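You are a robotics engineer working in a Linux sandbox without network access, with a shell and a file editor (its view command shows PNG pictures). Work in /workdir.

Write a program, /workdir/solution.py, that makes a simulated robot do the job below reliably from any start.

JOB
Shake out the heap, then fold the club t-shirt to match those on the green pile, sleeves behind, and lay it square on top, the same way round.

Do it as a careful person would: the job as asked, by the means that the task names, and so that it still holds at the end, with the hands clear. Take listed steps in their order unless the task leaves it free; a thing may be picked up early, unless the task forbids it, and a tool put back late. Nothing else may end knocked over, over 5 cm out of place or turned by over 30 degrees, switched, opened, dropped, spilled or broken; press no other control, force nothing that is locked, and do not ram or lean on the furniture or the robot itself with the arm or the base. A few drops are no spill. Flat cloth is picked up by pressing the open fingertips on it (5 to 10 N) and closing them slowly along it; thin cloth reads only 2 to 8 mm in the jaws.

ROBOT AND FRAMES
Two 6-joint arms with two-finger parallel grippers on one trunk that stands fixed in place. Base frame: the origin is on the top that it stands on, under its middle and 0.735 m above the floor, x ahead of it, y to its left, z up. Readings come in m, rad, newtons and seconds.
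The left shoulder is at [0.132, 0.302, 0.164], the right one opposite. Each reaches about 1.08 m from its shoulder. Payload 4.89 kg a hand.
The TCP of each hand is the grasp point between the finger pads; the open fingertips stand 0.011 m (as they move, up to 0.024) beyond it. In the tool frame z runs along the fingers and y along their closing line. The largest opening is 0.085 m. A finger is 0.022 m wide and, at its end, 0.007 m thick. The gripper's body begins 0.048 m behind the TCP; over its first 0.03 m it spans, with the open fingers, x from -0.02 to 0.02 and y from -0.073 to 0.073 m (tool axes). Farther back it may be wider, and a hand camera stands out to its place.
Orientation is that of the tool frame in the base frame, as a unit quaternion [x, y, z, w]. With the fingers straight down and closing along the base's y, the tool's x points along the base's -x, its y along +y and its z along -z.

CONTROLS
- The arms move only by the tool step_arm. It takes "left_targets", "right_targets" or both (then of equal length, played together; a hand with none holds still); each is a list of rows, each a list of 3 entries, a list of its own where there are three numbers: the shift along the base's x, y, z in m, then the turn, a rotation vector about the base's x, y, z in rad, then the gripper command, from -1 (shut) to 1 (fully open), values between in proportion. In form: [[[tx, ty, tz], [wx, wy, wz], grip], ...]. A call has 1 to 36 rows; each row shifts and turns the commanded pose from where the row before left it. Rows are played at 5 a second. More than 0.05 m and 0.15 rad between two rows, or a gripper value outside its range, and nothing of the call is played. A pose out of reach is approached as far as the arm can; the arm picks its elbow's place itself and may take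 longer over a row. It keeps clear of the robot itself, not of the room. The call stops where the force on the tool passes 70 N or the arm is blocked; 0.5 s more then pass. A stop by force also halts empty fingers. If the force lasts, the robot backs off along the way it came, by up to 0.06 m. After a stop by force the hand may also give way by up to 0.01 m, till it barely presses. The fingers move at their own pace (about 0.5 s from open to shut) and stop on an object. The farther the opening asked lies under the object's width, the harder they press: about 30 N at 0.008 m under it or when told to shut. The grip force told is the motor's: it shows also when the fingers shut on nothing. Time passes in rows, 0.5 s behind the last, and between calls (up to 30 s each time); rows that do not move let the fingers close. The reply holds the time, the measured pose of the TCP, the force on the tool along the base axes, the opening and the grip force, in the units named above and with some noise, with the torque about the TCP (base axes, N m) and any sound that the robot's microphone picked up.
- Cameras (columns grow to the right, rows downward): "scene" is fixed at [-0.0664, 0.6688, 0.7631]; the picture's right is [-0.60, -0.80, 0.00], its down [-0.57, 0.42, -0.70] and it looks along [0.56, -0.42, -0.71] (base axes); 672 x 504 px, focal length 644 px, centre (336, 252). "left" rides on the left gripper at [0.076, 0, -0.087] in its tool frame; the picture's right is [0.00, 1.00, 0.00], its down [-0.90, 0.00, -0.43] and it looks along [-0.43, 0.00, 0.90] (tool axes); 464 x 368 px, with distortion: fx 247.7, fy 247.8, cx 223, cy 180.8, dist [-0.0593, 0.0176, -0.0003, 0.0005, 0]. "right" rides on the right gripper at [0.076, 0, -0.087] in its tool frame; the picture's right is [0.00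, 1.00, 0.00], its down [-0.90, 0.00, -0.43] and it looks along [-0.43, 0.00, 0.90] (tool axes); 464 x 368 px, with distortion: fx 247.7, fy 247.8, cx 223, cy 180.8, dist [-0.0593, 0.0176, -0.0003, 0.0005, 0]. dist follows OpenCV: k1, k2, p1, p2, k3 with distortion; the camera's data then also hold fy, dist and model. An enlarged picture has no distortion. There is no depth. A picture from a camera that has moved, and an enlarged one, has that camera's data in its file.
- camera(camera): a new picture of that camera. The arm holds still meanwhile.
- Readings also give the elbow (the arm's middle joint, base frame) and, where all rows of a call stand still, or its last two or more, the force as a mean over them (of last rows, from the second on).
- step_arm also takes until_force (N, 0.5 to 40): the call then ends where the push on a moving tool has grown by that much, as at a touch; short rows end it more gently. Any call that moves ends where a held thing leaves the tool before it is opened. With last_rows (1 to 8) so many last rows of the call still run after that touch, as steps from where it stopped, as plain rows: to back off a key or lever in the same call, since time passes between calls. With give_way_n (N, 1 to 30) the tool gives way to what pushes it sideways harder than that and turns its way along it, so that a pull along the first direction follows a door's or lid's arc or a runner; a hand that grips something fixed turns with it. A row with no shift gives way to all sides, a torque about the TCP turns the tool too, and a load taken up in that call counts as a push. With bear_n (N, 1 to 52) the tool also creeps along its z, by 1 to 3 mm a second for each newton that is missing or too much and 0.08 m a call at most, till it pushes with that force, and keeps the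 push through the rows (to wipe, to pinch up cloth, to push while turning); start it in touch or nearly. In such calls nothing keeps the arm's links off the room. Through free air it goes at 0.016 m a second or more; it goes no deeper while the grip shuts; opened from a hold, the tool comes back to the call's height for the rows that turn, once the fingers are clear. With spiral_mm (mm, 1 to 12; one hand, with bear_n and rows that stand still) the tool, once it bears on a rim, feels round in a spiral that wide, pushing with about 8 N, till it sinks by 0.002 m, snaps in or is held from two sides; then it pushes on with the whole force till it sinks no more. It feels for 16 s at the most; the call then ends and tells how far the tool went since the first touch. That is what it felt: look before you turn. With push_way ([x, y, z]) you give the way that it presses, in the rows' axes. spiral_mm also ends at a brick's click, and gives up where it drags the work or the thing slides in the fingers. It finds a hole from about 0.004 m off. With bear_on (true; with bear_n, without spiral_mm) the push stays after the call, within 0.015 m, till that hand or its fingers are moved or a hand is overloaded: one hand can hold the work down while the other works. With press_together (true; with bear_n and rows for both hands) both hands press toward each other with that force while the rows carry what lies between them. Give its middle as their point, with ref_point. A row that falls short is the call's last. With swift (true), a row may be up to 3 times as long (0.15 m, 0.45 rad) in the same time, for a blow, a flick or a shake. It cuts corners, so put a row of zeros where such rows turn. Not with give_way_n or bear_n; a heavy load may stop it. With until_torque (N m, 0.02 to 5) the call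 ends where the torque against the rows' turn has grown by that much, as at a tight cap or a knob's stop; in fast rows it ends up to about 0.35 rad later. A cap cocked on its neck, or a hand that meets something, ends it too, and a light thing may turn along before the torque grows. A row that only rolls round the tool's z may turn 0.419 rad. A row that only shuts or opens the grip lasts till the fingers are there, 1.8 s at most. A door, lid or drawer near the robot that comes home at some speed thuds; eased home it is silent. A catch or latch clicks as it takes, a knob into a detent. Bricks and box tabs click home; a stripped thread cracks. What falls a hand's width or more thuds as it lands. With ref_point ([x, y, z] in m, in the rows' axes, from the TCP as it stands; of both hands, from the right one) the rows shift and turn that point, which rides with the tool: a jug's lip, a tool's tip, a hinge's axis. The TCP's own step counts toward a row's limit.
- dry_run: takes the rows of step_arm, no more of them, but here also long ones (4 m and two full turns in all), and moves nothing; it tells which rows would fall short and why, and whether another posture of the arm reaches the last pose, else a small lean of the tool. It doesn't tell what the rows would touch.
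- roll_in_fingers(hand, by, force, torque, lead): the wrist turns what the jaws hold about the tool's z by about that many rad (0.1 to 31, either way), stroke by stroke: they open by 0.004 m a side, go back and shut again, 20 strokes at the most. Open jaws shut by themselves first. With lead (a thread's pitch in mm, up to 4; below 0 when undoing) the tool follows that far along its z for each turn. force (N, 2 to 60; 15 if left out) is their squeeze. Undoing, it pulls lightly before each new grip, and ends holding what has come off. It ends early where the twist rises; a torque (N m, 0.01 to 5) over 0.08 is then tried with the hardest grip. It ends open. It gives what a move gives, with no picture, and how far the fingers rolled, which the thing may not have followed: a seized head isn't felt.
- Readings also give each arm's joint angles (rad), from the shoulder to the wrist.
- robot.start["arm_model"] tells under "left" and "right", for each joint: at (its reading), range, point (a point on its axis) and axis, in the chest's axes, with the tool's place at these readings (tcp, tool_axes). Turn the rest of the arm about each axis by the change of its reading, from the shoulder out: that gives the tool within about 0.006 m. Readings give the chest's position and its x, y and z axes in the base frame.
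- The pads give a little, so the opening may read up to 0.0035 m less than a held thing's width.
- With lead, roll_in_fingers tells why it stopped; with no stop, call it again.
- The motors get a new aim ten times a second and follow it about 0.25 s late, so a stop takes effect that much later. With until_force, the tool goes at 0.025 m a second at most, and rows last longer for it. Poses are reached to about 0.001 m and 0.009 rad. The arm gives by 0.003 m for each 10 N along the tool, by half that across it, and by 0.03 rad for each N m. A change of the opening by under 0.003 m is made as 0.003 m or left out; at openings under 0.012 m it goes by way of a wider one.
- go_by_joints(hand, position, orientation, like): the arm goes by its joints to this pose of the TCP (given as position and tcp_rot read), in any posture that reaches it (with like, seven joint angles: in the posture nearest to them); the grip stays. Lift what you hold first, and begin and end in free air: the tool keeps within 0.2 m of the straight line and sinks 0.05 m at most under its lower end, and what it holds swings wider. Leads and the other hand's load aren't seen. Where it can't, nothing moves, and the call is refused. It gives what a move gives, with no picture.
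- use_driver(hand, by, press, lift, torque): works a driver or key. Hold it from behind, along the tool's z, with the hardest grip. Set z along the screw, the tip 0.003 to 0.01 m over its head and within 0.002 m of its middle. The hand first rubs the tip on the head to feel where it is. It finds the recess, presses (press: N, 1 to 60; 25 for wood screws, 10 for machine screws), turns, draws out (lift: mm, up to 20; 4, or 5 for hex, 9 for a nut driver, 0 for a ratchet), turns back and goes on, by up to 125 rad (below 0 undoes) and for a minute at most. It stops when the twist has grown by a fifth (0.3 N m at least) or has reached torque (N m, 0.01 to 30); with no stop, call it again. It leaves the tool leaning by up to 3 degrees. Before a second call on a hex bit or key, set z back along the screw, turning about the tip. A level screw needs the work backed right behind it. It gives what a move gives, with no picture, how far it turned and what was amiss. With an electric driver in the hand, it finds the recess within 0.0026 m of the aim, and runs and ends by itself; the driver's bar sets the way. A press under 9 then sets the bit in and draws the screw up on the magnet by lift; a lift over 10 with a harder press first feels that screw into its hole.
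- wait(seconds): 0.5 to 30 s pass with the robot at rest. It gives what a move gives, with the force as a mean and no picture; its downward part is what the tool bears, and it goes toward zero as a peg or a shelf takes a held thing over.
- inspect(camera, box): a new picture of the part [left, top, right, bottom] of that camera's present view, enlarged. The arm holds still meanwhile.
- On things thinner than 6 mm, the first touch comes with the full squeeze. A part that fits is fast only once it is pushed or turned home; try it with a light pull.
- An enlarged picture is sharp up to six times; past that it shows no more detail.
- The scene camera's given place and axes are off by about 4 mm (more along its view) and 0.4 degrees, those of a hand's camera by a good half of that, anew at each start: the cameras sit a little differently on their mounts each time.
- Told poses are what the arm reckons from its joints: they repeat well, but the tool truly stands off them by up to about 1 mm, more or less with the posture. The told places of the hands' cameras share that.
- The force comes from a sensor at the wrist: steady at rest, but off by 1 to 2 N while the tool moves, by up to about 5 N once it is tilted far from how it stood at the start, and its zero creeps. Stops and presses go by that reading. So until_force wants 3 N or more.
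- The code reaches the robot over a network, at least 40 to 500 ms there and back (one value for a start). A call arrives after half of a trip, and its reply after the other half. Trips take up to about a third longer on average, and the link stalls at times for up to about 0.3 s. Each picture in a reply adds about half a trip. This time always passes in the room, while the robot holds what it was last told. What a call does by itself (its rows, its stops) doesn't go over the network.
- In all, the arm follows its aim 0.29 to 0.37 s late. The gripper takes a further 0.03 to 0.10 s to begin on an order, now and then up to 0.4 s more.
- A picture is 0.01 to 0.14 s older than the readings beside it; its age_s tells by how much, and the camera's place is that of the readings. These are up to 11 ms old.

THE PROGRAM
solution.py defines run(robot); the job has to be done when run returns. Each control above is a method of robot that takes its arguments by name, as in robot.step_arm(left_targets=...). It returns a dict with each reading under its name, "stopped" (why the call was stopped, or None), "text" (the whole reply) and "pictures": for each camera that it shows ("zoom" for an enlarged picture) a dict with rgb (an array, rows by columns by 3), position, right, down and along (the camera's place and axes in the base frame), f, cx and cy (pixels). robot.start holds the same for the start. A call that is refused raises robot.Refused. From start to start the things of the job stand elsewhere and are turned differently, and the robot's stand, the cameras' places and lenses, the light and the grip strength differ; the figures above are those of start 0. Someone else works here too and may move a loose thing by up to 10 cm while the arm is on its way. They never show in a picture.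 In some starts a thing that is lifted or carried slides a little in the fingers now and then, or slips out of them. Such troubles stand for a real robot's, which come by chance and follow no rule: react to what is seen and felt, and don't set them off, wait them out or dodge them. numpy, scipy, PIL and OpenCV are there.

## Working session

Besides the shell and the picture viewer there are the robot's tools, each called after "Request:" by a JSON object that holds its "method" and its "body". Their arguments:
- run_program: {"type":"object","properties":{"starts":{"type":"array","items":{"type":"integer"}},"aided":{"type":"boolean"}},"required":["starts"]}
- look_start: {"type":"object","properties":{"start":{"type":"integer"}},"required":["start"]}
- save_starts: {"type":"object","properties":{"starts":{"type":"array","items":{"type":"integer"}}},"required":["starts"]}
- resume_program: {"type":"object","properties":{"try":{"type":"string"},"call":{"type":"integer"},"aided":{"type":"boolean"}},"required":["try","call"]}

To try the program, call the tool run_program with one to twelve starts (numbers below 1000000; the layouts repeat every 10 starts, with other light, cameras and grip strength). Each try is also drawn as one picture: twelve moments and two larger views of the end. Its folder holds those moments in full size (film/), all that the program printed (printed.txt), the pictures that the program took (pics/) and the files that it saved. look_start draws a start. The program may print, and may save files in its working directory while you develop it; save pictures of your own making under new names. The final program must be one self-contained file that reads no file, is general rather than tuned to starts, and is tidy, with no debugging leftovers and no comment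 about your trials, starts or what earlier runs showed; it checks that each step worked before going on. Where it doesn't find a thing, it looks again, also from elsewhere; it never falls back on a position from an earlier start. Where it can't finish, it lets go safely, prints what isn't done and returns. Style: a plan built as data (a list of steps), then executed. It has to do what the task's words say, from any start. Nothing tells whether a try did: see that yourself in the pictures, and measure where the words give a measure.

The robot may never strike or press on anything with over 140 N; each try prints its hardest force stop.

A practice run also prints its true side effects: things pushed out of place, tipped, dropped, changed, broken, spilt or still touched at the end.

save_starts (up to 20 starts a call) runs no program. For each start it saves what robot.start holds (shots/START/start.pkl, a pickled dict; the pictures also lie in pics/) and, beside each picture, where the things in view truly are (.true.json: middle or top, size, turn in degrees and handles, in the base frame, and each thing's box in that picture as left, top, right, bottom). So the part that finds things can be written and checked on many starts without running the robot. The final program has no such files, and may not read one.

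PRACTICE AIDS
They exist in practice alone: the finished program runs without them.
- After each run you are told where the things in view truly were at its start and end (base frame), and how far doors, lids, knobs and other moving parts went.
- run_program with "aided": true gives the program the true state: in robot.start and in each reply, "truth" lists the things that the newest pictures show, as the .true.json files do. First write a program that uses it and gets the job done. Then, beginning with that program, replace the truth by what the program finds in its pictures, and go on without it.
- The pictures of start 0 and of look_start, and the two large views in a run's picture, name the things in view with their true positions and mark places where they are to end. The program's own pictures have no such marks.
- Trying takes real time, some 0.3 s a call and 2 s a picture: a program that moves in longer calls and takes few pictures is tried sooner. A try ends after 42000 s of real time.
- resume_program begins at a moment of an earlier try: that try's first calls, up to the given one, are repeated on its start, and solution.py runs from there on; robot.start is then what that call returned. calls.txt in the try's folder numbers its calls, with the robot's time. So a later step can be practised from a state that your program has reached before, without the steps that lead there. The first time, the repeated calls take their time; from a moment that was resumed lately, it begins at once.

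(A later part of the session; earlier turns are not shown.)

```bash
cd /workdir; ls; ls runs | tail -20; ls runs/023_start23; wc -l src/*; cat runs/023_start23/log.txt | cut -c1-220 | head -150
```

```text
__pycache__
dev
m.png
m1.png
pics
runs
shots
solution.py
src
start0
011_start4
011_start5
011_start8
012_start0
013_start0
014_start0
015_start0
016_start0
017_start0
018_start0
019_start0
020_start0
021_start0
022_start0
023_start20
023_start21
023_start22
023_start23
023_start24
023_start25
calls.txt
film
film.png
log.txt
pics
pile_003.pkl
pile_089.pkl
pile_095.pkl
pile_101.pkl
pile_113.pkl
pile_119.pkl
pile_125.pkl
pile_131.pkl
pile_133.pkl
printed.txt
solution.py
top_009.pkl
top_030.pkl
top_041.pkl
top_043.pkl
top_054.pkl
top_065.pkl
top_072.pkl
top_081.pkl
top_087.pkl
top_104.pkl
   370 src/a_head.py
   190 src/b_sight.py
   550 src/c_steps.py
  1110 src/main.py
  2220 total
[c2 3s 3.9] 11r  l:[.183,.69,.306][0,34,0] F[1.4,-1.3,.3] o0.0851 r:[.414,-.42,.386][0,34,0] F[-.3,-.2,-.2] o0.0851
  = see_around c3 (S([.058,.663],0.046,w102)) 
    T see_around [[.331,.529,.002],[.27,.473,.005],[.214,.485,.001],[.394,.494,.001]] [.253,.365,.009] .18 .088
    P see_around ('[.061,.662,.031]', 89.0) ('[.052,.66,.01]', 86.0)
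    box (F([.059,.663],0.0) .208 .232) fill 0.96
  = find_pile c3 S([.058,.663],0.046,w102) F([.059,.662],-1.8)
    T find_pile [[.331,.529,.002],[.27,.473,.005],[.214,.485,.001],[.394,.494,.001]] [.253,.365,.009] .18 .088
    P find_pile ('[.061,.662,.031]', 89.0) ('[.052,.66,.01]', 86.0)
  = make_room c3  
    T make_room [[.331,.529,.002],[.27,.473,.005],[.214,.485,.001],[.394,.494,.001]] [.253,.365,.009] .18 .088
[c4 6s 8.1] 16r  l:[.412,.17,.384][0,35,0] F[1.2,-.7,.6] o0.0851 r:[.413,-.17,.385][1,34,1] F[-.9,-.3,.6] o0.0851
[c7 9s 10.2] 6r  l:[.414,.42,.386][0,34,0] F[1.5,-1.5,.3] o0.0851 r:[.414,-.42,.385][0,34,0] F[-.1,-.3,.2] o0.0851
  = see_shirt c9 S([.296,.463],0.029,w0) 
    T see_shirt [[.331,.529,.002],[.27,.473,.005],[.214,.485,.001],[.394,.494,.001]] [.253,.365,.009] .18 .088
  = find_tip c9 ([.408,.526] [.72,.694]) 
    T find_tip [[.331,.529,.002],[.27,.473,.005],[.214,.485,.001],[.394,.494,.001]] [.253,.365,.009] .18 .088
[c10 20s 13.1] 10r  l:[.395,.513,.029][44,0,0] F[.1,-.1,.4] o0.0605
[c11 71s 17.0] 8r bear_n  l:[.395,.513,.027][44,0,0] F[-.5,-.4,1.3] o0.0035
  = pinch c11  
    T pinch [[.331,.529,.002],[.27,.473,.005],[.214,.485,.001],[.384,.495,.001]] [.253,.365,.009] .17 .088
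[c12 174s 23.5] 29r  l:[.4,.221,.827][-10,-52,10] F[-.4,-.6,-3.3] o0.0033 r:[.334,.044,.428][69,-25,-65] F[-1.8,-.9,-.5] o0.0851
[c14 194s 24.8] 3r  r:[.348,.127,.37][50,-45,-54] F[-1.4,-.1,-1.0] o0.0851
[c16 259s 29.0] 7r  r:[.433,.249,.363][50,-45,-53] F[-1.9,.3,-.8] o0.0024
  = take_lowest c16 .465 
    T take_lowest [[.366,.169,.534],[.465,.282,.353],[.431,.245,.358],[.41,.214,.792]] [.344,.178,.56] .11 .844
[c17 335s 35.3] 26r  l:[.334,-.044,.428][-69,-25,65] F[-.4,-2.1,-1.3] o0.0847 r:[.4,-.22,.83][151,-51,-10] F[-.4,1.2,-2.3] o0.0024
[c19 347s 36.9] 4r  l:[.348,-.127,.285][-50,-45,54] F[-.4,-1.6,-2.3] o0.0847
[c21 381s 41.0] 6r  l:[.416,-.187,.286][-50,-45,53] F[-.6,-1.3,-2.2] o0.002
  = take_lowest c21 .545 
    T take_lowest [[.429,-.202,.269],[.322,-.255,.454],[.401,-.222,.834],[.386,-.185,.317]] [.337,-.266,.575] .08 .835
[c22 417s 44.3] 13r  l:[.328,.263,.58][-90,0,10] F[-.5,-.9,-.1] o0.002 r:[.33,-.262,.58][90,0,-10] F[.1,-.1,.5] o0.0024
[c23 435s 46.6] 8r until_force  l:[.329,.303,.58][-90,0,10] F[.4,-2.5,.0] o0.002 r:[.33,-.302,.58][90,0,-10] F[.2,2.5,.0] o0.0024
  = draw_taut c23 .604 
    T draw_taut [[.33,.306,.554],[.358,.033,.388],[.33,-.307,.582],[.318,.105,.265]] [.307,-.154,.374] .14 .598
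[c24 443s 47.4] 1r  l:[.331,.298,.58][-90,0,10] F[-.3,-1.5,-.1] o0.002 r:[.33,-.298,.58][90,0,-10] F[.1,.7,-.1] o0.0024
[c25 464s 49.7] 8r swift  l:[.33,.298,.58][-90,0,10] F[.0,-1.4,-.1] o0.002 r:[.329,-.298,.58][90,0,-10] F[.4,.9,-.9] o0.0024
[c26 529s 56.7] 31r  l:[-.074,.21,.041][-48,0,-1] F[1.2,-.7,.3] o0.002 r:[.316,-.224,.041][132,0,0] F[-.6,-.1,-.4] o0.0024
  = shake_and_lay c26  
    T shake_and_lay [[-.08,.217,.016],[.235,.128,.017],[.319,-.227,.044],[.283,.259,.007]] [.366,-.011,.002] .58 .057
[c27 540s 58.8] 6r  l:[-.092,.23,.161][-48,-1,-1] F[-.2,-.1,-.5] o0.0299 r:[.333,-.244,.16][132,0,0] F[.2,.1,-.6] o0.0304
  = shake_out c27  
    T shake_out [[-.064,.202,.008],[.237,.127,.017],[.317,-.217,.023],[.283,.259,.007]] [.367,-.012,.002] .63 .03
[c28 544s 63.3] 19r  l:[.414,.17,.384][0,34,0] F[.8,-1.3,.0] o0.0847 r:[.413,-.17,.386][0,35,0] F[.0,-.5,-.1] o0.0851
  = see_shirt c30 S([.201,.04],0.112,w26) 
    T see_shirt [[-.064,.202,.008],[.237,.127,.017],[.317,-.217,.023],[.283,.259,.007]] [.367,-.012,.002] .63 .03
  = open_sleeves c30 ((F([-.104,.006],-2.6) 1 [-.075,.195] [.272,.262])) 
    T open_sleeves [[-.064,.202,.008],[.237,.127,.017],[.317,-.217,.023],[.283,.259,.007]] [.367,-.012,.002] .63 .03
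  = find_side c30 ([-.061,.179] [.267,.24] left) 
    T find_side [[-.064,.202,.008],[.237,.127,.017],[.317,-.217,.023],[.283,.259,.007]] [.367,-.012,.002] .63 .03
[c31 554s 71.0] 28r  l:[-.061,.18,.029][11,0,0] F[.0,.0,.1] o0.044 r:[.266,.24,.03][191,0,0] F[-.1,.1,.3] o0.0464
[c32 643s 78.9] 8r bear_n  l:[-.061,.179,.028][11,0,0] F[-.3,-.5,5.7] o0.0077 r:[.266,.24,.026][191,0,0] F[.8,-2.1,5.9] o0.0035
  = pinch c32  
    T pinch [[-.058,.182,.014],[.236,.14,.017],[.316,-.204,.02],[.281,.251,.009]] [.366,.004,.002] .62 .03
[c33 701s 83.8] 21r  l:[.33,.168,.578][-90,-1,10] F[-.7,-.1,-.1] o0.0035 r:[.329,-.167,.576][90,0,-10] F[.2,.0,-1.3] o0.0035
[c34 724s 86.1] 8r until_force STOP row 8 (right hand): the force on the tool changed by as much as  l:[.33,.199,.577][-90,0,10] F[-.3,-2.5,-.3] o0.0035 r:[.329,-.198,.576][90,0,-10] F[.3,2.0,-.6] o0.0035
  = draw_taut c34 .397 
    T draw_taut [[.331,.191,.566],[.33,.225,.269],[.338,-.064,.08],[.337,-.213,.556]] [.339,-.189,.303] .12 .572
[c35 734s 87.0] 1r  l:[.33,.188,.58][-90,0,10] F[-.5,-.7,-.3] o0.0035 r:[.33,-.188,.58][90,0,-10] F[.0,.5,-.9] o0.0035
[c36 769s 90.1] 8r swift  l:[.329,.188,.58][-90,0,10] F[-.1,-1.0,-.2] o0.0035 r:[.331,-.188,.581][90,0,-10] F[-.6,.7,-.9] o0.0035
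[c37 846s 96.6] 29r  l:[.118,.165,.035][-115,0,0] F[.5,-.4,1.8] o0.0035 r:[-.034,-.165,.035][65,0,0] F[1.0,.3,.7] o0.0035
  = shake_and_lay c37  
    T shake_and_lay [[.115,.16,.022],[.382,.148,.011],[.455,-.236,.001],[-.035,-.185,.018]] [.174,-.29,.002] .89 .029
[c38 866s 99.5] 6r  l:[.103,.185,.155][-115,6,-9] F[.3,-.2,-.2] o0.0297 r:[-.06,-.164,.154][65,0,0] F[.5,-.1,-.4] o0.0297
  = lay_flat c38  
    T lay_flat [[.082,.156,.03],[.382,.148,.011],[.455,-.236,.001],[-.056,-.143,.025]] [.174,-.289,.002] .92 .03
[c39 890s 103.6] 17r  l:[.413,.17,.385][0,34,0] F[1.0,-.9,.0] o0.0851 r:[.414,-.171,.386][0,34,0] F[-1.2,.3,.5] o0.0851
  = see_shirt c41 S([.204,-.078],0.166,w0) 
    T see_shirt [[.083,.156,.03],[.382,.148,.011],[.455,-.236,.001],[-.056,-.143,.025]] [.174,-.289,.002] .92 .03
  = open_sleeves c41 ((F([.243,.174],-99.4) 1 [.385,.143] [.458,-.223]) (F([.252,.174],-100.2) -1 [.07,.164] [-.077,-.14])) 
    T open_sleeves [[.083,.156,.03],[.382,.148,.011],[.455,-.236,.001],[-.056,-.143,.025]] [.174,-.289,.002] .92 .03
  !! find_face_up Setback the shirt does not lie open and face up
>>> Cannot turn it over and fold one side in yet: the shirt does not lie open and face up.
  = see_shirt c43 S([.205,-.078],0.165,w0) 
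    T see_shirt [[.082,.156,.03],[.382,.148,.011],[.455,-.236,.001],[-.056,-.143,.025]] [.174,-.289,.002] .92 .03
  = open_sleeves c43 ((F([.244,.174],-99.4) 1 [.383,.143] [.459,-.224]) (F([.255,.174],-100.3) -1 [.068,.162] [-.075,-.14])) 
    T open_sleeves [[.082,.156,.03],[.382,.148,.011],[.455,-.236,.001],[-.056,-.143,.025]] [.174,-.289,.002] .92 .03
  = find_side c43 ([.367,.128] [.438,-.218] left) 
    T find_side [[.082,.156,.03],[.382,.148,.011],[.455,-.236,.001],[-.056,-.143,.025]] [.174,-.289,.002] .92 .03
[c44 932s 110.5] 17r  l:[.366,.13,.029][-79,0,0] F[-.2,-.2,.0] o0.0444 r:[.438,-.219,.03][101,0,0] F[-.3,-.2,.4] o0.0451
[c45 962s 113.5] 8r bear_n  l:[.367,.129,.027][-79,0,0] F[-1.6,1.3,11.2] o0.0035 r:[.439,-.218,.026][101,0,0] F[-1.7,.2,7.9] o0.004
  = pinch c45  
    T pinch [[.078,.157,.018],[.365,.143,.006],[.447,-.237,.008],[-.046,-.153,.024]] [.194,-.29,.002] .92 .029
[c46 1008s 117.1] 14r  l:[.328,.17,.577][-90,0,10] F[-.4,.0,-.8] o0.0035 r:[.329,-.17,.578][90,0,-10] F[.3,-.8,-.3] o0.0035
[c47 1037s 119.5] 8r until_force STOP row 8 (left hand): the force on the tool changed by as much as w l:[.329,.204,.577][-90,0,10] F[.0,-2.5,.2] o0.0035 r:[.33,-.204,.577][90,0,-10] F[-.6,1.8,-.6] o0.0035
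  = draw_taut c47 .408 
    T draw_taut [[.339,.219,.243],[.331,.214,.554],[.335,-.221,.555],[.3,-.052,.099]] [.307,-.169,.307] .1 .575
[c48 1058s 121.2] 1r  l:[.33,.192,.58][-90,0,10] F[.0,-.4,-.1] o0.0035 r:[.33,-.194,.581][90,0,-10] F[-.3,.3,-.8] o0.0035
[c49 1091s 123.5] 8r swift  l:[.329,.193,.58][-90,0,10] F[-.2,-.6,-.4] o0.0035 r:[.33,-.194,.581][90,0,-10] F[.5,.0,-.2] o0.0035
[c50 1190s 130.8] 29r  l:[.118,.164,.036][-115,0,0] F[.2,-.1,-.1] o0.0035 r:[-.04,-.172,.035][65,0,0] F[.3,-.5,.0] o0.0035
  = shake_and_lay c50  
    T shake_and_lay [[.416,.143,.012],[.124,.177,.015],[-.045,-.193,.017],[.454,-.234,.001]] [.172,-.293,.002] .93 .032
[c51 1209s 132.9] 6r  l:[.102,.184,.155][-115,6,-8] F[.4,-.1,-.1] o0.0297 r:[-.064,-.173,.156][65,0,0] F[-.3,.0,-1.0] o0.0297
  = lay_flat c51  
    T lay_flat [[.416,.143,.012],[.112,.181,.011],[-.055,-.173,.024],[.454,-.234,.001]] [.172,-.293,.002] .96 .026
[c52 1240s 137.0] 17r  l:[.414,.17,.385][0,35,0] F[1.1,-1.1,.2] o0.0851 r:[.415,-.17,.384][0,35,0] F[-.4,-.4,-.6] o0.0851
  = see_shirt c54 S([.207,-.071],0.175,w99) 
    T see_shirt [[.416,.143,.012],[.112,.181,.011],[-.054,-.174,.023],[.454,-.234,.001]] [.172,-.293,.002] .96 .024
  = open_sleeves c54 ((F([.236,.172],-98.0) 1 [.41,.138] [.458,-.223]) (F([.234,.172],-96.7) -1 [.092,.185] [-.076,-.172])) 
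    T open_sleeves [[.416,.143,.012],[.112,.181,.011],[-.054,-.174,.023],[.454,-.234,.001]] [.172,-.293,.002] .96 .024
  = find_face_up c54 (F([.235,.17],-98.4) 1 [.411,.138] [.458,-.223]) 
    T find_face_up [[.416,.143,.012],[.112,.181,.011],[-.054,-.174,.023],[.454,-.234,.001]] [.172,-.293,.002] .96 .024
[c55 1282s 142.5] 17r  l:[.398,.136,.031][-98,0,0] F[-.4,.3,.3] o0.0352 r:[.435,-.234,.028][82,0,0] F[-.4,-.4,-.1] o0.0495
[c56 1312s 145.4] 8r bear_n  l:[.382,.138,.027][-98,0,0] F[2.2,.5,7.1] o0.0033 r:[.411,-.231,.026][82,0,0] F[2.5,-.5,7.8] o0.0035
  = pinch c56  
    T pinch [[.384,.148,.011],[.103,.185,.015],[-.049,-.172,.023],[.413,-.228,.003]] [.178,-.294,.002] .94 .027
[c57 1338s 147.8] 8r  l:[.378,.184,.347][-90,0,0] F[-.4,-.1,-.2] o0.0033 r:[.378,-.184,.347][90,1,0] F[-.5,-.4,-1.0] o0.0035
[c58 1356s 149.7] 6r  l:[.33,.195,.58][-90,0,10] F[-.4,-.4,-.7] o0.0033 r:[.33,-.193,.58][90,0,-10] F[-.2,-.8,-1.2] o0.0035
[c59 1385s 152.8] 8r swift  l:[.33,.195,.58][-90,0,10] F[-.1,-.4,-.4] o0.0033 r:[.331,-.194,.58][90,0,-10] F[.0,-.2,-.7] o0.0035
[c60 1445s 159.2] 29r  l:[.117,.166,.033][-99,0,0] F[.3,.3,.5] o0.0033 r:[-.045,-.178,.032][81,-9,1] F[1.0,-.1,-.2] o0.0035
  = shake_and_lay c60  
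    T shake_and_lay [[.119,.175,.017],[.412,.118,.012],[.452,-.268,.001],[-.04,-.175,.009]] [.169,-.308,.002] .94 .03
[c61 1489s 163.4] 13r  l:[.202,.149,.039][-99,29,-5] F[1.0,-.9,.6] o0.0033 r:[.199,-.218,.038][81,30,-5] F[-.3,-.1,.3] o0.0035
  = fold_over c61  
    T fold_over [[.195,.16,.024],[.412,.118,.012],[.451,-.268,.001],[.188,-.212,.018]] [.169,-.309,.002] .77 .035
[c62 1502s 165.9] 8r  l:[.254,.14,.169][-99,29,-5] F[.9,-.8,.0] o0.04 r:[.252,-.227,.169][81,30,-5] F[-.7,-.4,-.3] o0.0405
  = fold_first_side c62  
    T fold_first_side [[.206,.16,.015],[.412,.118,.012],[.451,-.268,.001],[.209,-.215,.007]] [.169,-.309,.002] .77 .025
[c63 1504s 169.1] 13r  l:[.414,.17,.385][0,34,0] F[1.0,-.9,.2] o0.0851 r:[.413,-.17,.384][0,35,0] F[-1.2,.4,-.7] o0.0851
  = see_shirt c65 S([.249,-.094],0.141,w0) 
    T see_shirt [[.206,.16,.015],[.412,.118,.012],[.451,-.268,.001],[.209,-.215,.007]] [.169,-.309,.002] .77 .025
  = open_sleeves c65 ((F([.259,.151],-101.8) 1 [.41,.112] [.454,-.257])) 
    T open_sleeves [[.206,.16,.015],[.412,.118,.012],[.451,-.268,.001],[.209,-.215,.007]] [.169,-.309,.002] .77 .025
  = find_one_side_in c65 (F([.246,.15],-100.2) 1 [.41,.112] [.454,-.257]) 
    T find_one_side_in [[.206,.16,.015],[.412,.118,.012],[.451,-.268,.001],[.209,-.215,.007]] [.169,-.309,.002] .77 .025
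[c66 1513s 174.6] 17r  l:[.396,.11,.03][-101,0,0] F[.0,-.1,.9] o0.0348 r:[.434,-.268,.029][80,0,0] F[-.2,-.2,-.4] o0.044
[c67 1538s 176.8] 8r bear_n  l:[.381,.113,.027][-101,0,0] F[1.9,-.1,7.3] o0.0033 r:[.414,-.264,.026][80,0,0] F[1.9,-.2,7.7] o0.0029
  = pinch c67  
    T pinch [[.21,.161,.015],[.383,.123,.003],[.415,-.262,.001],[.213,-.216,.007]] [.175,-.311,.002] .75 .025
[c68 1570s 179.9] 12r  l:[.315,.123,.04][-101,0,0] F[.3,-.4,.9] o0.0033 r:[.181,-.221,.04][80,2,4] F[.2,-.1,.4] o0.0029
  = fold_over c68  
    T fold_over [[.208,.162,.015],[.317,.133,.015],[.18,-.221,.014],[.216,-.217,.005]] [.174,-.311,.002] .55 .037
[c69 1590s 183.0] 8r  l:[.266,.132,.149][-101,0,0] F[.0,.2,-.3] o0.0405 r:[.132,-.212,.149][80,10,13] F[.2,.3,-1.3] o0.04
  = fold_second_side c69  
    T fold_second_side [[.208,.162,.015],[.273,.135,.012],[.146,-.21,.026],[.219,-.216,.005]] [.174,-.311,.002] .55 .029
[c70 1592s 186.5] 14r  l:[.413,.17,.386][0,34,0] F[.8,-1.2,.3] o0.0851 r:[.414,-.17,.385][0,35,0] F[-1.1,.4,.0] o0.0851
  = see_shirt c72 S([.207,-.081],0.097,w0) 
    T see_shirt [[.208,.162,.015],[.273,.135,.012],[.146,-.21,.026],[.219,-.216,.005]] [.174,-.311,.002] .55 .029
    box (F([.207,-.079],-100.7) .214 .464) fill 0.98
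  = find_strip c72 (F([.207,-.079],-100.7) .464) 
    T find_strip [[.208,.162,.015],[.273,.135,.012],[.146,-.21,.026],[.219,-.216,.005]] [.174,-.311,.002] .55 .029
[c73 1602s 192.8] 27r  l:[.324,.121,.032][-191,22,-4] F[.4,-.5,.9] o0.0405 r:[.176,.152,.034][170,-5,1] F[-.1,-.1,.2] o0.0416
[c74 1631s 195.1] 8r bear_n  l:[.319,.103,.03][-191,21,-4] F[.9,1.7,6.3] o0.0068 r:[.173,.133,.029][170,-5,1] F[-.1,2.6,6.4] o0.0044
  = pinch c74  
    T pinch [[.205,.14,.031],[.282,.132,.015],[.147,-.208,.026],[.219,-.215,.005]] [.174,-.31,.002] .54 .031
[c75 1653s 196.5] 4r  l:[.336,.192,.032][-191,22,-4] F[.3,-1.2,1.7] o0.0068 r:[.19,.22,.029][169,-5,1] F[.4,-.8,1.8] o0.0044
[c76 1728s 201.8] 22r  l:[.262,-.214,.044][-191,22,-4] F[.5,-.5,1.8] o0.0068 r:[.114,-.185,.046][169,-5,3] F[-.1,.3,.3] o0.0044
  = fold_over c76  
    T fold_over [[.146,-.181,.049],[.229,-.193,.034],[.155,-.136,.019],[.231,-.137,.005]] [.185,-.232,.002] .26 .049
[c77 1754s 204.0] 8r  l:[.252,-.263,.154][-191,21,-4] F[.1,-.6,.5] o0.04 r:[.105,-.234,.156][170,8,27] F[.1,1.9,-1.0] o0.0396
[c78 1759s 209.5] 24r  l:[.413,.169,.385][0,34,0] F[1.0,-1.5,.4] o0.084
```

```bash
cd /workdir; cat src/a_head.py
```

```text
"""Shake out the club t-shirt, fold it like those on the green pile and lay it on top.

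The shirt is passed from hand to hand by its lowest point until it hangs by two opposite corners.
It is shaken, drawn over the table's edge to lie flat, and folded face down: the sides in, then the
hem up. It takes both hands to lift it neatly and only the left one reaches the pile, so the pile is
slid out to where both reach, and slid back to its place with the shirt on it.

Lengths are in metres, angles in degrees.
"""
import re
from collections import namedtuple

import cv2
import numpy as np
from scipy import ndimage, optimize
from scipy.spatial.transform import Rotation

HANDS = ('left', 'right')
SIDE = {'left': 1, 'right': -1}
OTHER = {'left': 'right', 'right': 'left'}
OPEN, SHUT = 0.085, 0.0
THINNEST = 0.0008           # the least opening that cloth leaves between shut jaws
UP = np.array([0.0, 0.0, 1.0])
STILL = np.zeros(3)

# The workplace
BASE = {'left': np.array([0.06, 0.42]), 'right': np.array([0.06, -0.42])}
TABLE_EDGE = 0.467
WINDOW_X = -0.328
SHELF_CORNER = np.array([-0.255, -0.56])
HANG_X = 0.40               # how far ahead the shirt hangs from one hand
FREE_SPOT = np.array([0.325, -0.15])


class Setback(Exception):
    """The shirt or the pile does not lie as a step needs it."""


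class Mishap(Exception):
    """A move went wrong; the hands may still hold something."""


# ------------------------------------------------------------------------------------- geometry

def norm(v):
    return float(np.linalg.norm(v))


def unit(v):
    return np.asarray(v, float) / max(norm(v), 1e-9)


def wrap(angle, period=360):
    return (angle + period / 2) % period - period / 2


def bearing(v):
    return np.degrees(np.arctan2(v[1], v[0]))


def toward(angle):
    return np.array([np.cos(np.radians(angle)), np.sin(np.radians(angle))])


class Frame:
    """A place and a heading on the table: v runs along the heading, u to its left."""

    def __init__(self, origin, angle):
        self.origin, self.angle = np.array(origin, float), wrap(angle)
        self.left, self.ahead = toward(angle + 90), toward(angle)
        self.axes = np.array([self.left, self.ahead])

    def at(self, u, v):
        return self.origin + u * self.left + v * self.ahead

    def place(self, points):
        return self.origin + np.asarray(points) @ self.axes

    def local(self, points):
        return (np.asarray(points) - self.origin) @ self.axes.T


# ---------------------------------------------------------------------------------------- poses

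def pose(place, yaw, lean=(0, 0), opening=SHUT):
    """A hand's pose as seven numbers that can be blended.

    The jaws close across the yaw; the lean is the wrist's tilt toward x and y.
    """
    return np.array([*place, yaw, *lean, opening], float)


def rotation(q):
    lean = Rotation.from_rotvec(np.radians([-q[5], q[4], 0]))
    return lean * Rotation.from_euler('yz', [180, q[3]], degrees=True)


def fingers(q):
    return rotation(q).apply(UP)


def fingertips(q):
    """Where the shut fingers end."""
    return q[:3] + 0.024 * fingers(q)


def changed(q, by=STILL, z=None, opening=None):
    q = q.copy()
    q[:3] += by
    q[2] = q[2] if z is None else z
    q[6] = q[6] if opening is None else opening
    return q


def heading(hand, place):
    """The yaw at which the wrist is in the middle of its range."""
    way = np.asarray(place, float)[:2] - BASE[hand]
    return bearing(way) + SIDE[hand] * np.degrees(np.arcsin(min(1, 0.133 / norm(way))))


def read_pose(hand, reply, opening):
    place = np.array(reply[hand + '_position'])
    turn = Rotation.from_quat(reply[hand + '_tcp_rot'])
    back = -turn.apply(UP)
    lean = np.degrees(np.arccos(np.clip(back[2], -1, 1))) * unit(back[:2])
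    upright = Rotation.from_rotvec(np.radians([lean[1], -lean[0], 0])) * turn
    middle = heading(hand, place + 0.242 * back)
    return pose(place, middle + wrap(bearing(-upright.apply([1, 0, 0])) - middle), lean, opening)


def elbow_room(hand, q):
    """The elbow's distance from the window and the shelves, and the way the arm points."""
    along = fingers(q)
    wrist = q[:3] - 0.242 * along
    out = np.r_[toward(heading(hand, wrist)), 0]
    across = np.cross(UP, out)
    joint = wrist - 0.1 * unit(np.cross(along, across)) - np.r_[BASE[hand], 0.164]
    reach = np.hypot(joint @ out, joint[2])
    rise = np.arctan2(joint[2], joint @ out)
    rise += np.arccos(np.clip((0.027 + reach ** 2) / (0.85 * reach), -1, 1))
    ends = BASE[hand] + 0.425 * np.cos(rise) * out[:2] - SIDE[hand] * np.outer([0, 0.147], across[:2])
    shelves = np.linalg.norm(np.maximum(ends - SHELF_CORNER, 0), axis=1)
    return min(ends[:, 0].min() - WINDOW_X, shelves.min()), out[:2]


def off_window(hand, q):
    """The pose, leant as far as it takes to keep elbow and wrist off the window and the shelves."""
    q = q.copy()
    for _ in range(60):
        room, out = elbow_room(hand, q)
        if room > 0.125:
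            break
        q[4:6] += out
    while q[0] - 0.242 * fingers(q)[0] < WINDOW_X + 0.10 and q[4] < 40:
        q[4] += 1
    return q


def made_safe(hand, q):
    """The pose, also leant off the arm's own base."""
    q = q.copy()
    away = q[:2] - BASE[hand]
    least = (0.25 - norm(away)) * 260 - 600 * max(0, q[2] - 0.2)
    q[4:6] += max(0, least - q[4:6] @ unit(away)) * unit(away)
    return off_window(hand, q)


def on_tips(hand, place, yaw, lean=(0, 0), opening=SHUT, safe=made_safe):
    """The pose that has the point between the fingertips at this place."""
    q = safe(hand, pose(place, yaw, lean, opening))
    length = np.sqrt(0.0572 ** 2 - (max(opening, 0.01) / 2 - 0.005) ** 2) - 0.0332
    return changed(q, -length * fingers(q))


def jaw_yaw(closing, near):
    """The yaw next to `near` at which the jaws close along this direction."""
    return near + wrap(bearing(closing) - 90 - near, 180)


def pointing(hand, place, tilt=0, opening=SHUT, turn=0, roll=0):
    """A pose with the fingers tilted away from the arm's base."""
    yaw = heading(hand, place) + turn * SIDE[hand]
    return pose(place, yaw + roll * SIDE[hand], -tilt * toward(yaw), opening)


def looking_down(place):
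    """The pose that has the hand's camera at this place, with the fingers out of its view."""
    q = pose(place, 0, (34.5, 0), OPEN)
    return changed(q, -rotation(q).apply([0.076, 0, -0.087]))


def overview(hand):
    return looking_down([0.40, 0.17 * SIDE[hand], 0.5])


def aside(hand):
    return looking_down([0.40, 0.42 * SIDE[hand], 0.5])


def abreast(width, middle=(0.33, 0), z=0.58, angle=0, tilt=0):
    """Both hands side by side, their wrists tilted apart."""
    frame = Frame(middle, angle)
    return {h: pose([*frame.at(SIDE[h] * width / 2, 0), z], angle - 90 * SIDE[h], tilt * SIDE[h] * frame.left)
            for h in HANDS}


def holding_high(hand, roll=-140):
    return pointing(hand, [HANG_X, 0.22 * SIDE[hand], 0.83], 52, roll=roll)


def watching(hand):
    """The pose that looks at the lower end of what the other hand holds high."""
    q = pointing(hand, [HANG_X, -0.22 * SIDE[hand], 0.36], 70, OPEN, turn=-18)
    return changed(q, -0.2 * fingers(q))


# --------------------------------------------------------------------------------------- motion

class Arms:
    """Moves the hands through poses, and notices when they are stopped or lose the cloth."""

    def __init__(self, robot):
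        self.robot = robot
        self.reply = robot.wait(seconds=0.5)
        self.at = {h: read_pose(h, self.reply, self.reply[h + '_opening']) for h in HANDS}
        self.holding = set()

    def has_cloth(self, hand):
        return self.at[hand][6] == SHUT and self.reply[hand + '_opening'] >= THINNEST

    def each(self, hands, **change):
        return {h: changed(self.at[h], **change) for h in hands}

    def picture(self, camera):
        return self.robot.camera(camera=camera)['pictures'][camera]

    def play(self, rows, **options):
        """Plays rows of (shift, turn, opening) and tells how many of them were played."""
        targets = {h + '_targets': [[np.asarray(shift, float).tolist(), np.asarray(turn, float).tolist(),
                                     float(np.clip(2 * opening / OPEN - 1, -1, 1))]
                                    for shift, turn, opening in rows[h]] for h in rows}
        try:
            self.reply = self.robot.step_arm(**targets, **options)
        except self.robot.Refused as refusal:
            raise Mishap(f'a move was refused ({refusal})') from None
        stop = self.reply['stopped'] or ''
        row = re.search(r'row (\d+)', stop)
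        played = min(max(1, int(row.group(1))) if row else 36, *map(len, rows.values()))
        for h in rows:
            self.at[h] = read_pose(h, self.reply, rows[h][played - 1][2])
        self.holding = {h for h in self.holding if self.at[h][6] == SHUT}
        if 'blocked' in stop or 'limit' in stop:
            raise Mishap('an arm met something in its way')
        if not all(map(self.has_cloth, self.holding)):
            raise Mishap('the cloth slipped from the fingers')
        return played

    def route(self, hands, stations, step, safe):
        """The poses from here through the stations, one for each row."""
        now, path = {h: self.at[h] for h in hands}, []
        last = dict(now)
        for station in stations:
            goal = {h: station.get(h, now[h]) for h in hands}
            size = max(norm((goal[h] - now[h])[:6] * [1, 1, 1, 0.006, 0.006, 0.006]) for h in hands)
            shares = np.linspace(0, 1, int(size / 0.015) + 2)
            fine, cost = {}, np.full(len(shares) - 1, 1e-6)
            for h in hands:
                fine[h] = np.array([safe(h, now[h] + t * (goal[h] - now[h])) for t in shares])
                fine[h] += np.outer(1 - shares, last[h] - fine[h][0])
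                turns = Rotation.concatenate([rotation(q) for q in fine[h]])
                cost = np.max([cost, np.linalg.norm(np.diff(fine[h][:, :3], axis=0), axis=1) / step,
                               (turns[1:] * turns[:-1].inv()).magnitude() / 0.14], axis=0)
            cost = np.r_[0, np.cumsum(cost)]
            for mark in np.linspace(0, cost[-1], int(np.ceil(cost[-1])) + 1)[1:]:
                last = {h: np.array([np.interp(mark, cost, column) for column in fine[h].T]) for h in hands}
                path.append(last)
            now = goal
        return path

    def move(self, *stations, step=0.046, safe=made_safe, **options):
        """Each station gives a pose for one hand or both; the hands pass them together."""
        hands = [h for h in HANDS if any(h in station for station in stations)]
        path = self.route(hands, stations, step, safe)
        goal = path[-1]
        while path:
            poses = [dict(self.at)] + path[:36]
            rows = {h: [(b[h][:3] - a[h][:3], (rotation(b[h]) * rotation(a[h]).inv()).as_rotvec(), b[h][6])
                        for a, b in zip(poses, poses[1:])] for h in hands}
            path = path[self.play(rows, **options):]
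            if self.reply['stopped'] and 'until_force' in options:
                raise Mishap('a hand came down on something')
            path = self.route(hands, path[:1], step + 0.003, lambda hand, q: q) + path[1:]
        if any(norm(self.at[h][:3] - goal[h][:3]) > 0.03 for h in hands):
            raise Mishap('a hand did not reach its place')

    def travel(self, goals):
        """Moves through free air; a hand that has to pass its arm's base goes round in front of it."""
        goals = {h: q for h, q in goals.items() if norm((q - self.at[h]) * [1, 1, 1, 0.002, 0.002, 0.002, 1]) > 0.01}
        passing = [h for h in goals if min(SIDE[h] * self.at[h][1], SIDE[h] * goals[h][1]) < 0.45
                   < max(SIDE[h] * self.at[h][1], SIDE[h] * goals[h][1])]
        stations = [{h: changed(poses[h], [0.36 - poses[h][0], 0, 0], z=max(0.25, poses[h][2]))
                     for h in passing if poses[h][0] < 0.36} for poses in (self.at, goals)]
        if goals:
            self.move(*filter(None, stations), goals)


Grip = namedtuple('Grip', 'place yaw span pull lean', defaults=(np.zeros(2), np.zeros(2)))

# Ways to leave the cloth, as (distance, rise, opening) from where the jaws were shut
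LIFT_OFF = [(0, 0, 0.03)] * 2 + [(0.012, 0.015, 0.03), (0.025, 0.05, 0.03), (0.025, 0.12, 0.03)]
DRAW_OUT = [(0, 0, 0.04)] * 3 + [(0.027, 0.014, 0.04), (0.045, 0.037, 0.04), (0.054, 0.13, 0.04)]
SMOOTH_OUT = [(0.01, 0, 0.02), (0.02, -0.004, 0.04), (0.02, -0.004, 0.04), (0.035, -0.004, 0.04),
              (0.05, -0.002, 0.04), (0.055, 0.02, 0.04), (0.05, 0.11, 0.04)]
SLIDE_OUT = [(distance, 0.011, 0.03) for distance in (0, 0, 0, 0.015, 0.03, 0.05)] + [(0.05, 0.12, 0.03)]


def edge_grip(place, outward, span, near, lean=(0, 0)):
    """One finger stays at this place on the cloth; the other comes in from beyond the edge."""
    return Grip(place, jaw_yaw(outward, near), span, -outward * span / 2, np.array(lean, float))


def pinch(arms, grips, height=0.008):
    """Presses the open fingertips on the cloth and closes them along it."""
    low = {h: on_tips(h, [*(g.place - g.pull), height], g.yaw, g.lean, g.span) for h, g in grips.items()}
    arms.move({h: changed(q, z=max(0.14, height + 0.1)) for h, q in low.items()},
              {h: changed(q, 0.03 * UP) for h, q in low.items()}, low)
    arms.play({h: [(STILL, STILL, g.span)] * 3
               + [(np.r_[g.pull, 0] / 5, STILL, g.span * left / 5) for left in (4, 3, 2, 1, 0)]
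               for h, g in grips.items()}, bear_n=7)
    if not all(map(arms.has_cloth, grips)):
        raise Mishap('the fingers closed on nothing')
    arms.holding |= set(grips)


def fold_over(arms, ends, lean=None, height=0.018):
    """Carries the pinched edge over to these places in a flat arch."""
    stations = [{} for _ in range(12)]
    for h, end in ends.items():
        q, start = arms.at[h], fingertips(arms.at[h])[:2]
        tilt = 0 if lean is None else lean - q[4:6]
        for station, share in zip(stations, np.linspace(0, 1, 13)[1:]):
            place = start + (end - start) * (1 - np.cos(np.pi * share)) / 2
            z = 0.006 + (height - 0.006) * share + max(0.3 * norm(end - start), 0.025) * np.sin(np.pi * share)
            station[h] = on_tips(h, [*place, z], q[3], q[4:6] + share * tilt)
    arms.move(*stations, step=0.035)


def let_go(arms, path, away):
    """Opens the jaws and leaves the cloth by this path, each hand in its own direction."""
    arms.holding.clear()
    arms.move(*[{h: changed(arms.at[h], np.r_[distance * way, rise], opening=opening) for h, way in away.items()}
                for distance, rise, opening in path])


def stand_back(arms):
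    """Puts down whatever hangs from a hand, on a free part of the table, and takes the hands up."""
    carrying = [h for h in HANDS if arms.has_cloth(h) and (arms.at[h][2] > 0.08 or arms.at[h][0] > TABLE_EDGE)]
    keeper = max(carrying, key=lambda h: arms.at[h][2], default=None)
    arms.holding.clear()
    loose = {h: q if h == keeper else changed(q, opening=max(0.04, q[6])) for h, q in arms.at.items()}
    raised = {h: changed(q, z=max(0.15, q[2])) for h, q in loose.items()}
    apart = max(0, 0.3 - norm((arms.at['left'] - arms.at['right'])[:2])) / 2
    arms.move(loose, loose, raised, {h: changed(q, [0, SIDE[h] * apart, 0]) for h, q in raised.items()}, safe=off_window)
    if keeper:
        arms.travel({h: changed(q, opening=loose[h][6]) for h, q in abreast(0.44, (0.36, 0), tilt=10).items()})
        over, down = pointing(keeper, [*FREE_SPOT, 0.58], 35), pointing(keeper, [*FREE_SPOT, 0.1])
        open_down = changed(down, opening=OPEN)
        arms.move({OTHER[keeper]: aside(OTHER[keeper])},
                  *[{keeper: q} for q in (over, down, open_down, open_down, changed(open_down, z=0.3))])
    arms.travel({h: overview(h) for h in HANDS})
```

```bash
cd /workdir; cat src/b_sight.py
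```

```text
# ---------------------------------------------------------------------------------------- sight

CELL = 0.002
CORNER = np.array([-0.31, -0.48])
TABLE = CORNER + CELL * np.stack(np.mgrid[:430, :680], axis=-1)


def mirrored(half):
    """An outline's straight pieces, by part and side, from its left half: {(part, side): points, normals}."""
    parts = {}
    for name, corners in half.items():
        points, normals = [], []
        for a, b in zip(np.array(corners), np.array(corners[1:])):
            count = max(1, round(norm(b - a) / 0.006))
            points += [a + (b - a) * (i + 0.5) / count for i in range(count)]
            normals += [unit([b[1] - a[1], a[0] - b[0]])] * count
        for side in (1, -1):
            parts[name, side] = np.array(points) * [side, 1], np.array(normals) * [side, 1]
    return parts


# The flat shirt, from the middle of its hem toward the collar
HEM_CORNER, SLEEVE_CORNER, SHIRT_LENGTH = np.array([0.18, 0.0]), np.array([0.274, 0.368]), 0.478
SHIRT = mirrored({
    'hem': [(0, 0), HEM_CORNER],
    'seam': [HEM_CORNER, (0.182, 0.28)],
    'cuff': [(0.182, 0.28), (0.222, 0.272), SLEEVE_CORNER],
    'shoulder': [SLEEVE_CORNER, (0.17, 0.43), (0.056, SHIRT_LENGTH)],
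    'neck': [(0.056, SHIRT_LENGTH), (0.033, 0.47), (0, 0.467)]})

# A shirt of the pile, from its middle toward the fold
PILE_WIDTH, PILE_LENGTH, PILE_HEIGHT = 0.215, 0.244, 0.041
PILE = mirrored({'edge': [(0, -0.118), (0.085, -0.118), (0.104, -0.09), (0.11, 0), (0.1, 0.112), (0, 0.122)]})


def green(rgb):
    r, g, b = np.moveaxis(cv2.GaussianBlur(rgb.astype('f4'), (0, 0), 0.8), -1, 0)
    return (g - r > 0.12 * (g + r) + 2) & (g - b > 0.02 * (g + b))


def distortion(picture, x, y):
    """How the lens scales and shifts a point of the picture."""
    k1, k2, p1, p2, k3 = picture.get('dist', np.zeros(5))
    r = x * x + y * y
    return (1 + r * (k1 + r * (k2 + r * k3)),
            2 * p1 * x * y + p2 * (r + 2 * x * x), 2 * p2 * x * y + p1 * (r + 2 * y * y))


def project(picture, points):
    way = points - picture['position']
    depth = np.maximum(way @ picture['along'], 1e-3)
    x, y = (np.clip(way @ picture[axis] / depth, -1.5, 1.5) for axis in ('right', 'down'))
    scale, dx, dy = distortion(picture, x, y)
    return (picture['cx'] + picture['f'] * (x * scale + dx),
            picture['cy'] + picture.get('fy', picture['f']) * (y * scale + dy))


def rays(picture):
    """The direction in which each pixel looks."""
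    row, column = np.indices(picture['rgb'].shape[:2])
    x = x0 = (column - picture['cx']) / picture['f']
    y = y0 = (row - picture['cy']) / picture.get('fy', picture['f'])
    for _ in range(6):
        scale, dx, dy = distortion(picture, x, y)
        x, y = (x0 - dx) / scale, (y0 - dy) / scale
    return x[..., None] * picture['right'] + y[..., None] * picture['down'] + picture['along']


def green_from_above(pictures, height):
    """The cells of the table that show green at this height, each by the nearest camera that sees it."""
    cells = np.dstack([TABLE, np.full(TABLE.shape[:2], height)])
    found, nearest = np.zeros(TABLE.shape[:2], bool), np.full(TABLE.shape[:2], np.inf)
    for picture in pictures:
        column, row = project(picture, cells)
        rows, columns = picture['rgb'].shape[:2]
        behind_fingers = (row > 214) & (abs(column - picture['cx']) > 75) | (row > 330)
        seen = (column > 0) & (column < columns - 1) & (row > 0) & (row < rows - 1) & ~behind_fingers
        shows = cv2.remap(green(picture['rgb']).astype('f4'), column.astype('f4'), row.astype('f4'),
                          cv2.INTER_LINEAR) > 0.5
        distance = np.linalg.norm(cells - picture['position'], axis=-1) + ~seen
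        found = np.where(distance < nearest, shows, found)
        nearest = np.minimum(nearest, distance)
    return found


def blobs(mask, least):
    """The mask's connected parts of more than so many pixels, filled, the largest first."""
    mask = ndimage.binary_closing(ndimage.binary_opening(mask, np.ones((2, 2))), np.ones((3, 3)))
    labels, _ = ndimage.label(mask)
    sizes = np.bincount(labels.ravel())
    return [ndimage.binary_fill_holes(labels == i) for i in np.argsort(-sizes) if i and sizes[i] > least]


class Shape:
    """The silhouette of a green thing on the table, and the white print within it."""

    def __init__(self, mask, is_green):
        self.mask, self.points, self.white = mask, TABLE[mask], TABLE[mask & ~is_green]
        self.centre, self.area = self.points.mean(axis=0), mask.sum() * CELL ** 2
        self.rim = TABLE[mask & ~ndimage.binary_erosion(mask)]
        beyond = ndimage.distance_transform_edt(~mask) - ndimage.distance_transform_edt(mask)
        self.beyond = ndimage.gaussian_filter(CELL * (beyond - 0.5 * np.sign(beyond)), 1)

    def outside(self, points):
        """How far these points lie outside the silhouette."""
        return ndimage.map_coordinates(self.beyond, ((points - CORNER) / CELL).T, order=1, mode='nearest')

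    def search(self, parts):
        """The frames in which these parts of an outline lie best along the rim, the best first."""
        points, normals = map(np.concatenate, zip(*parts))
        middle = points.mean(axis=0)
        blurred = ndimage.gaussian_filter(self.mask.astype('f4'), 4)[::2, ::2]
        slopes, radius = np.gradient(blurred), int(np.linalg.norm(points - middle, axis=1).max() / CELL / 2) + 1
        found = []
        for angle in range(0, 360, 4):
            turn = Frame((0, 0), angle)
            cells = tuple(np.round(turn.place(points - middle) / CELL / 2).astype(int).T + radius)
            score = 0
            for slope, weights in zip(slopes, turn.place(normals).T):
                kernel = np.zeros((2 * radius + 1,) * 2, 'f4')
                np.add.at(kernel, cells, -weights)
                score = score + cv2.filter2D(slope, -1, kernel, borderType=cv2.BORDER_CONSTANT)
            best = np.unravel_index(score.argmax(), score.shape)
            found.append((score[best], Frame(TABLE[::2, ::2][best] - turn.place(middle), angle)))
        peaks = [item for i, item in enumerate(found)
                 if item[0] >= max(found[(i + k) % len(found)][0] for k in range(-3, 4))]
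        return [self.fit(parts, frame) for _, frame in sorted(peaks, key=lambda item: -item[0])[:4]]

    def fit(self, parts, frame):
        """The frame near this one in which these parts of an outline follow the rim."""
        points = np.concatenate([part[0] for part in parts])
        best = optimize.least_squares(lambda x: self.outside(Frame(x[:2], x[2]).place(points)),
                                      [*frame.origin, frame.angle], loss='cauchy', f_scale=0.005,
                                      x_scale=[0.005, 0.005, 1], max_nfev=40).x
        return Frame(best[:2], best[2])

    def follows(self, part, frame, within=0.012):
        """The share of this part of an outline that the rim follows."""
        points, normals = part
        inner, outer = (self.outside(frame.place(points + way * within * normals)) for way in (-1, 1))
        return np.mean((inner < 0) & (outer > 0))

    def white_area(self, frame, low, high):
        """The area of the print that shows between two corners in this frame."""
        white = frame.local(self.white)
        return np.all((white > low) & (white < high), axis=1).sum() * CELL ** 2

    def tip(self, place):
        """How sharp the rim is at this place (0.5 is straight, 0 a spike) and the way it points."""
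        near = self.points[np.linalg.norm(self.points - place, axis=1) < 0.035]
        return len(near) * CELL ** 2 / (np.pi * 0.035 ** 2), unit(place - near.mean(axis=0))

    def corner(self, place, way, within):
        """The point of the rim near this place that reaches farthest that way."""
        near = self.rim[np.linalg.norm(self.rim - place, axis=1) < within]
        if not len(near):
            return None
        reach = near @ unit(way)
        return near[reach > reach.max() - 0.002].mean(axis=0)

    def box(self, angle):
        """The frame, width and length of the rectangle round the silhouette, headed about this way."""
        turn = cv2.minAreaRect(self.rim.astype('f4'))[2]
        frame = Frame(self.centre, angle + wrap(turn - angle, 90))
        low, high = np.percentile(frame.local(self.points), [0.5, 99.5], axis=0)
        return (Frame(frame.place((low + high) / 2), frame.angle), *(high - low + CELL))


def shapes(pictures, height, without=None):
    """The green things in these pictures, the largest first; a pile's frame leaves that pile out."""
    is_green = green_from_above(pictures, height)
    if without is not None:
        is_green &= np.any(abs(without.local(TABLE)) > np.array([PILE_WIDTH, PILE_LENGTH]) / 2 + 0.03, axis=-1)
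    return [Shape(mask, is_green) for mask in blobs(is_green, 0.008 / CELL ** 2)]


def lowest_point(picture, top):
    """The lowest point of what hangs from `top`, were it in the upright plane that faces the camera."""
    eye, ways = picture['position'], rays(picture)
    ahead = unit((top - eye) * [1, 1, 0])
    points = eye + ways * ((top - eye) @ ahead / np.maximum(ways @ ahead, 1e-3))[..., None]
    off_plumb = np.linalg.norm((points - top)[..., :2], axis=-1)
    parts = blobs(green(picture['rgb']) & (off_plumb < 0.15) & (points[..., 2] > 0), 60)
    if not parts:
        raise Mishap('the shirt is not to be seen hanging')
    cloth = points[max(parts, key=lambda part: (part & (off_plumb < 0.08)).sum())]
    bottom = cloth[:, 2].min()
    return np.r_[cloth[cloth[:, 2] < bottom + 0.008, :2].mean(axis=0), bottom]
```

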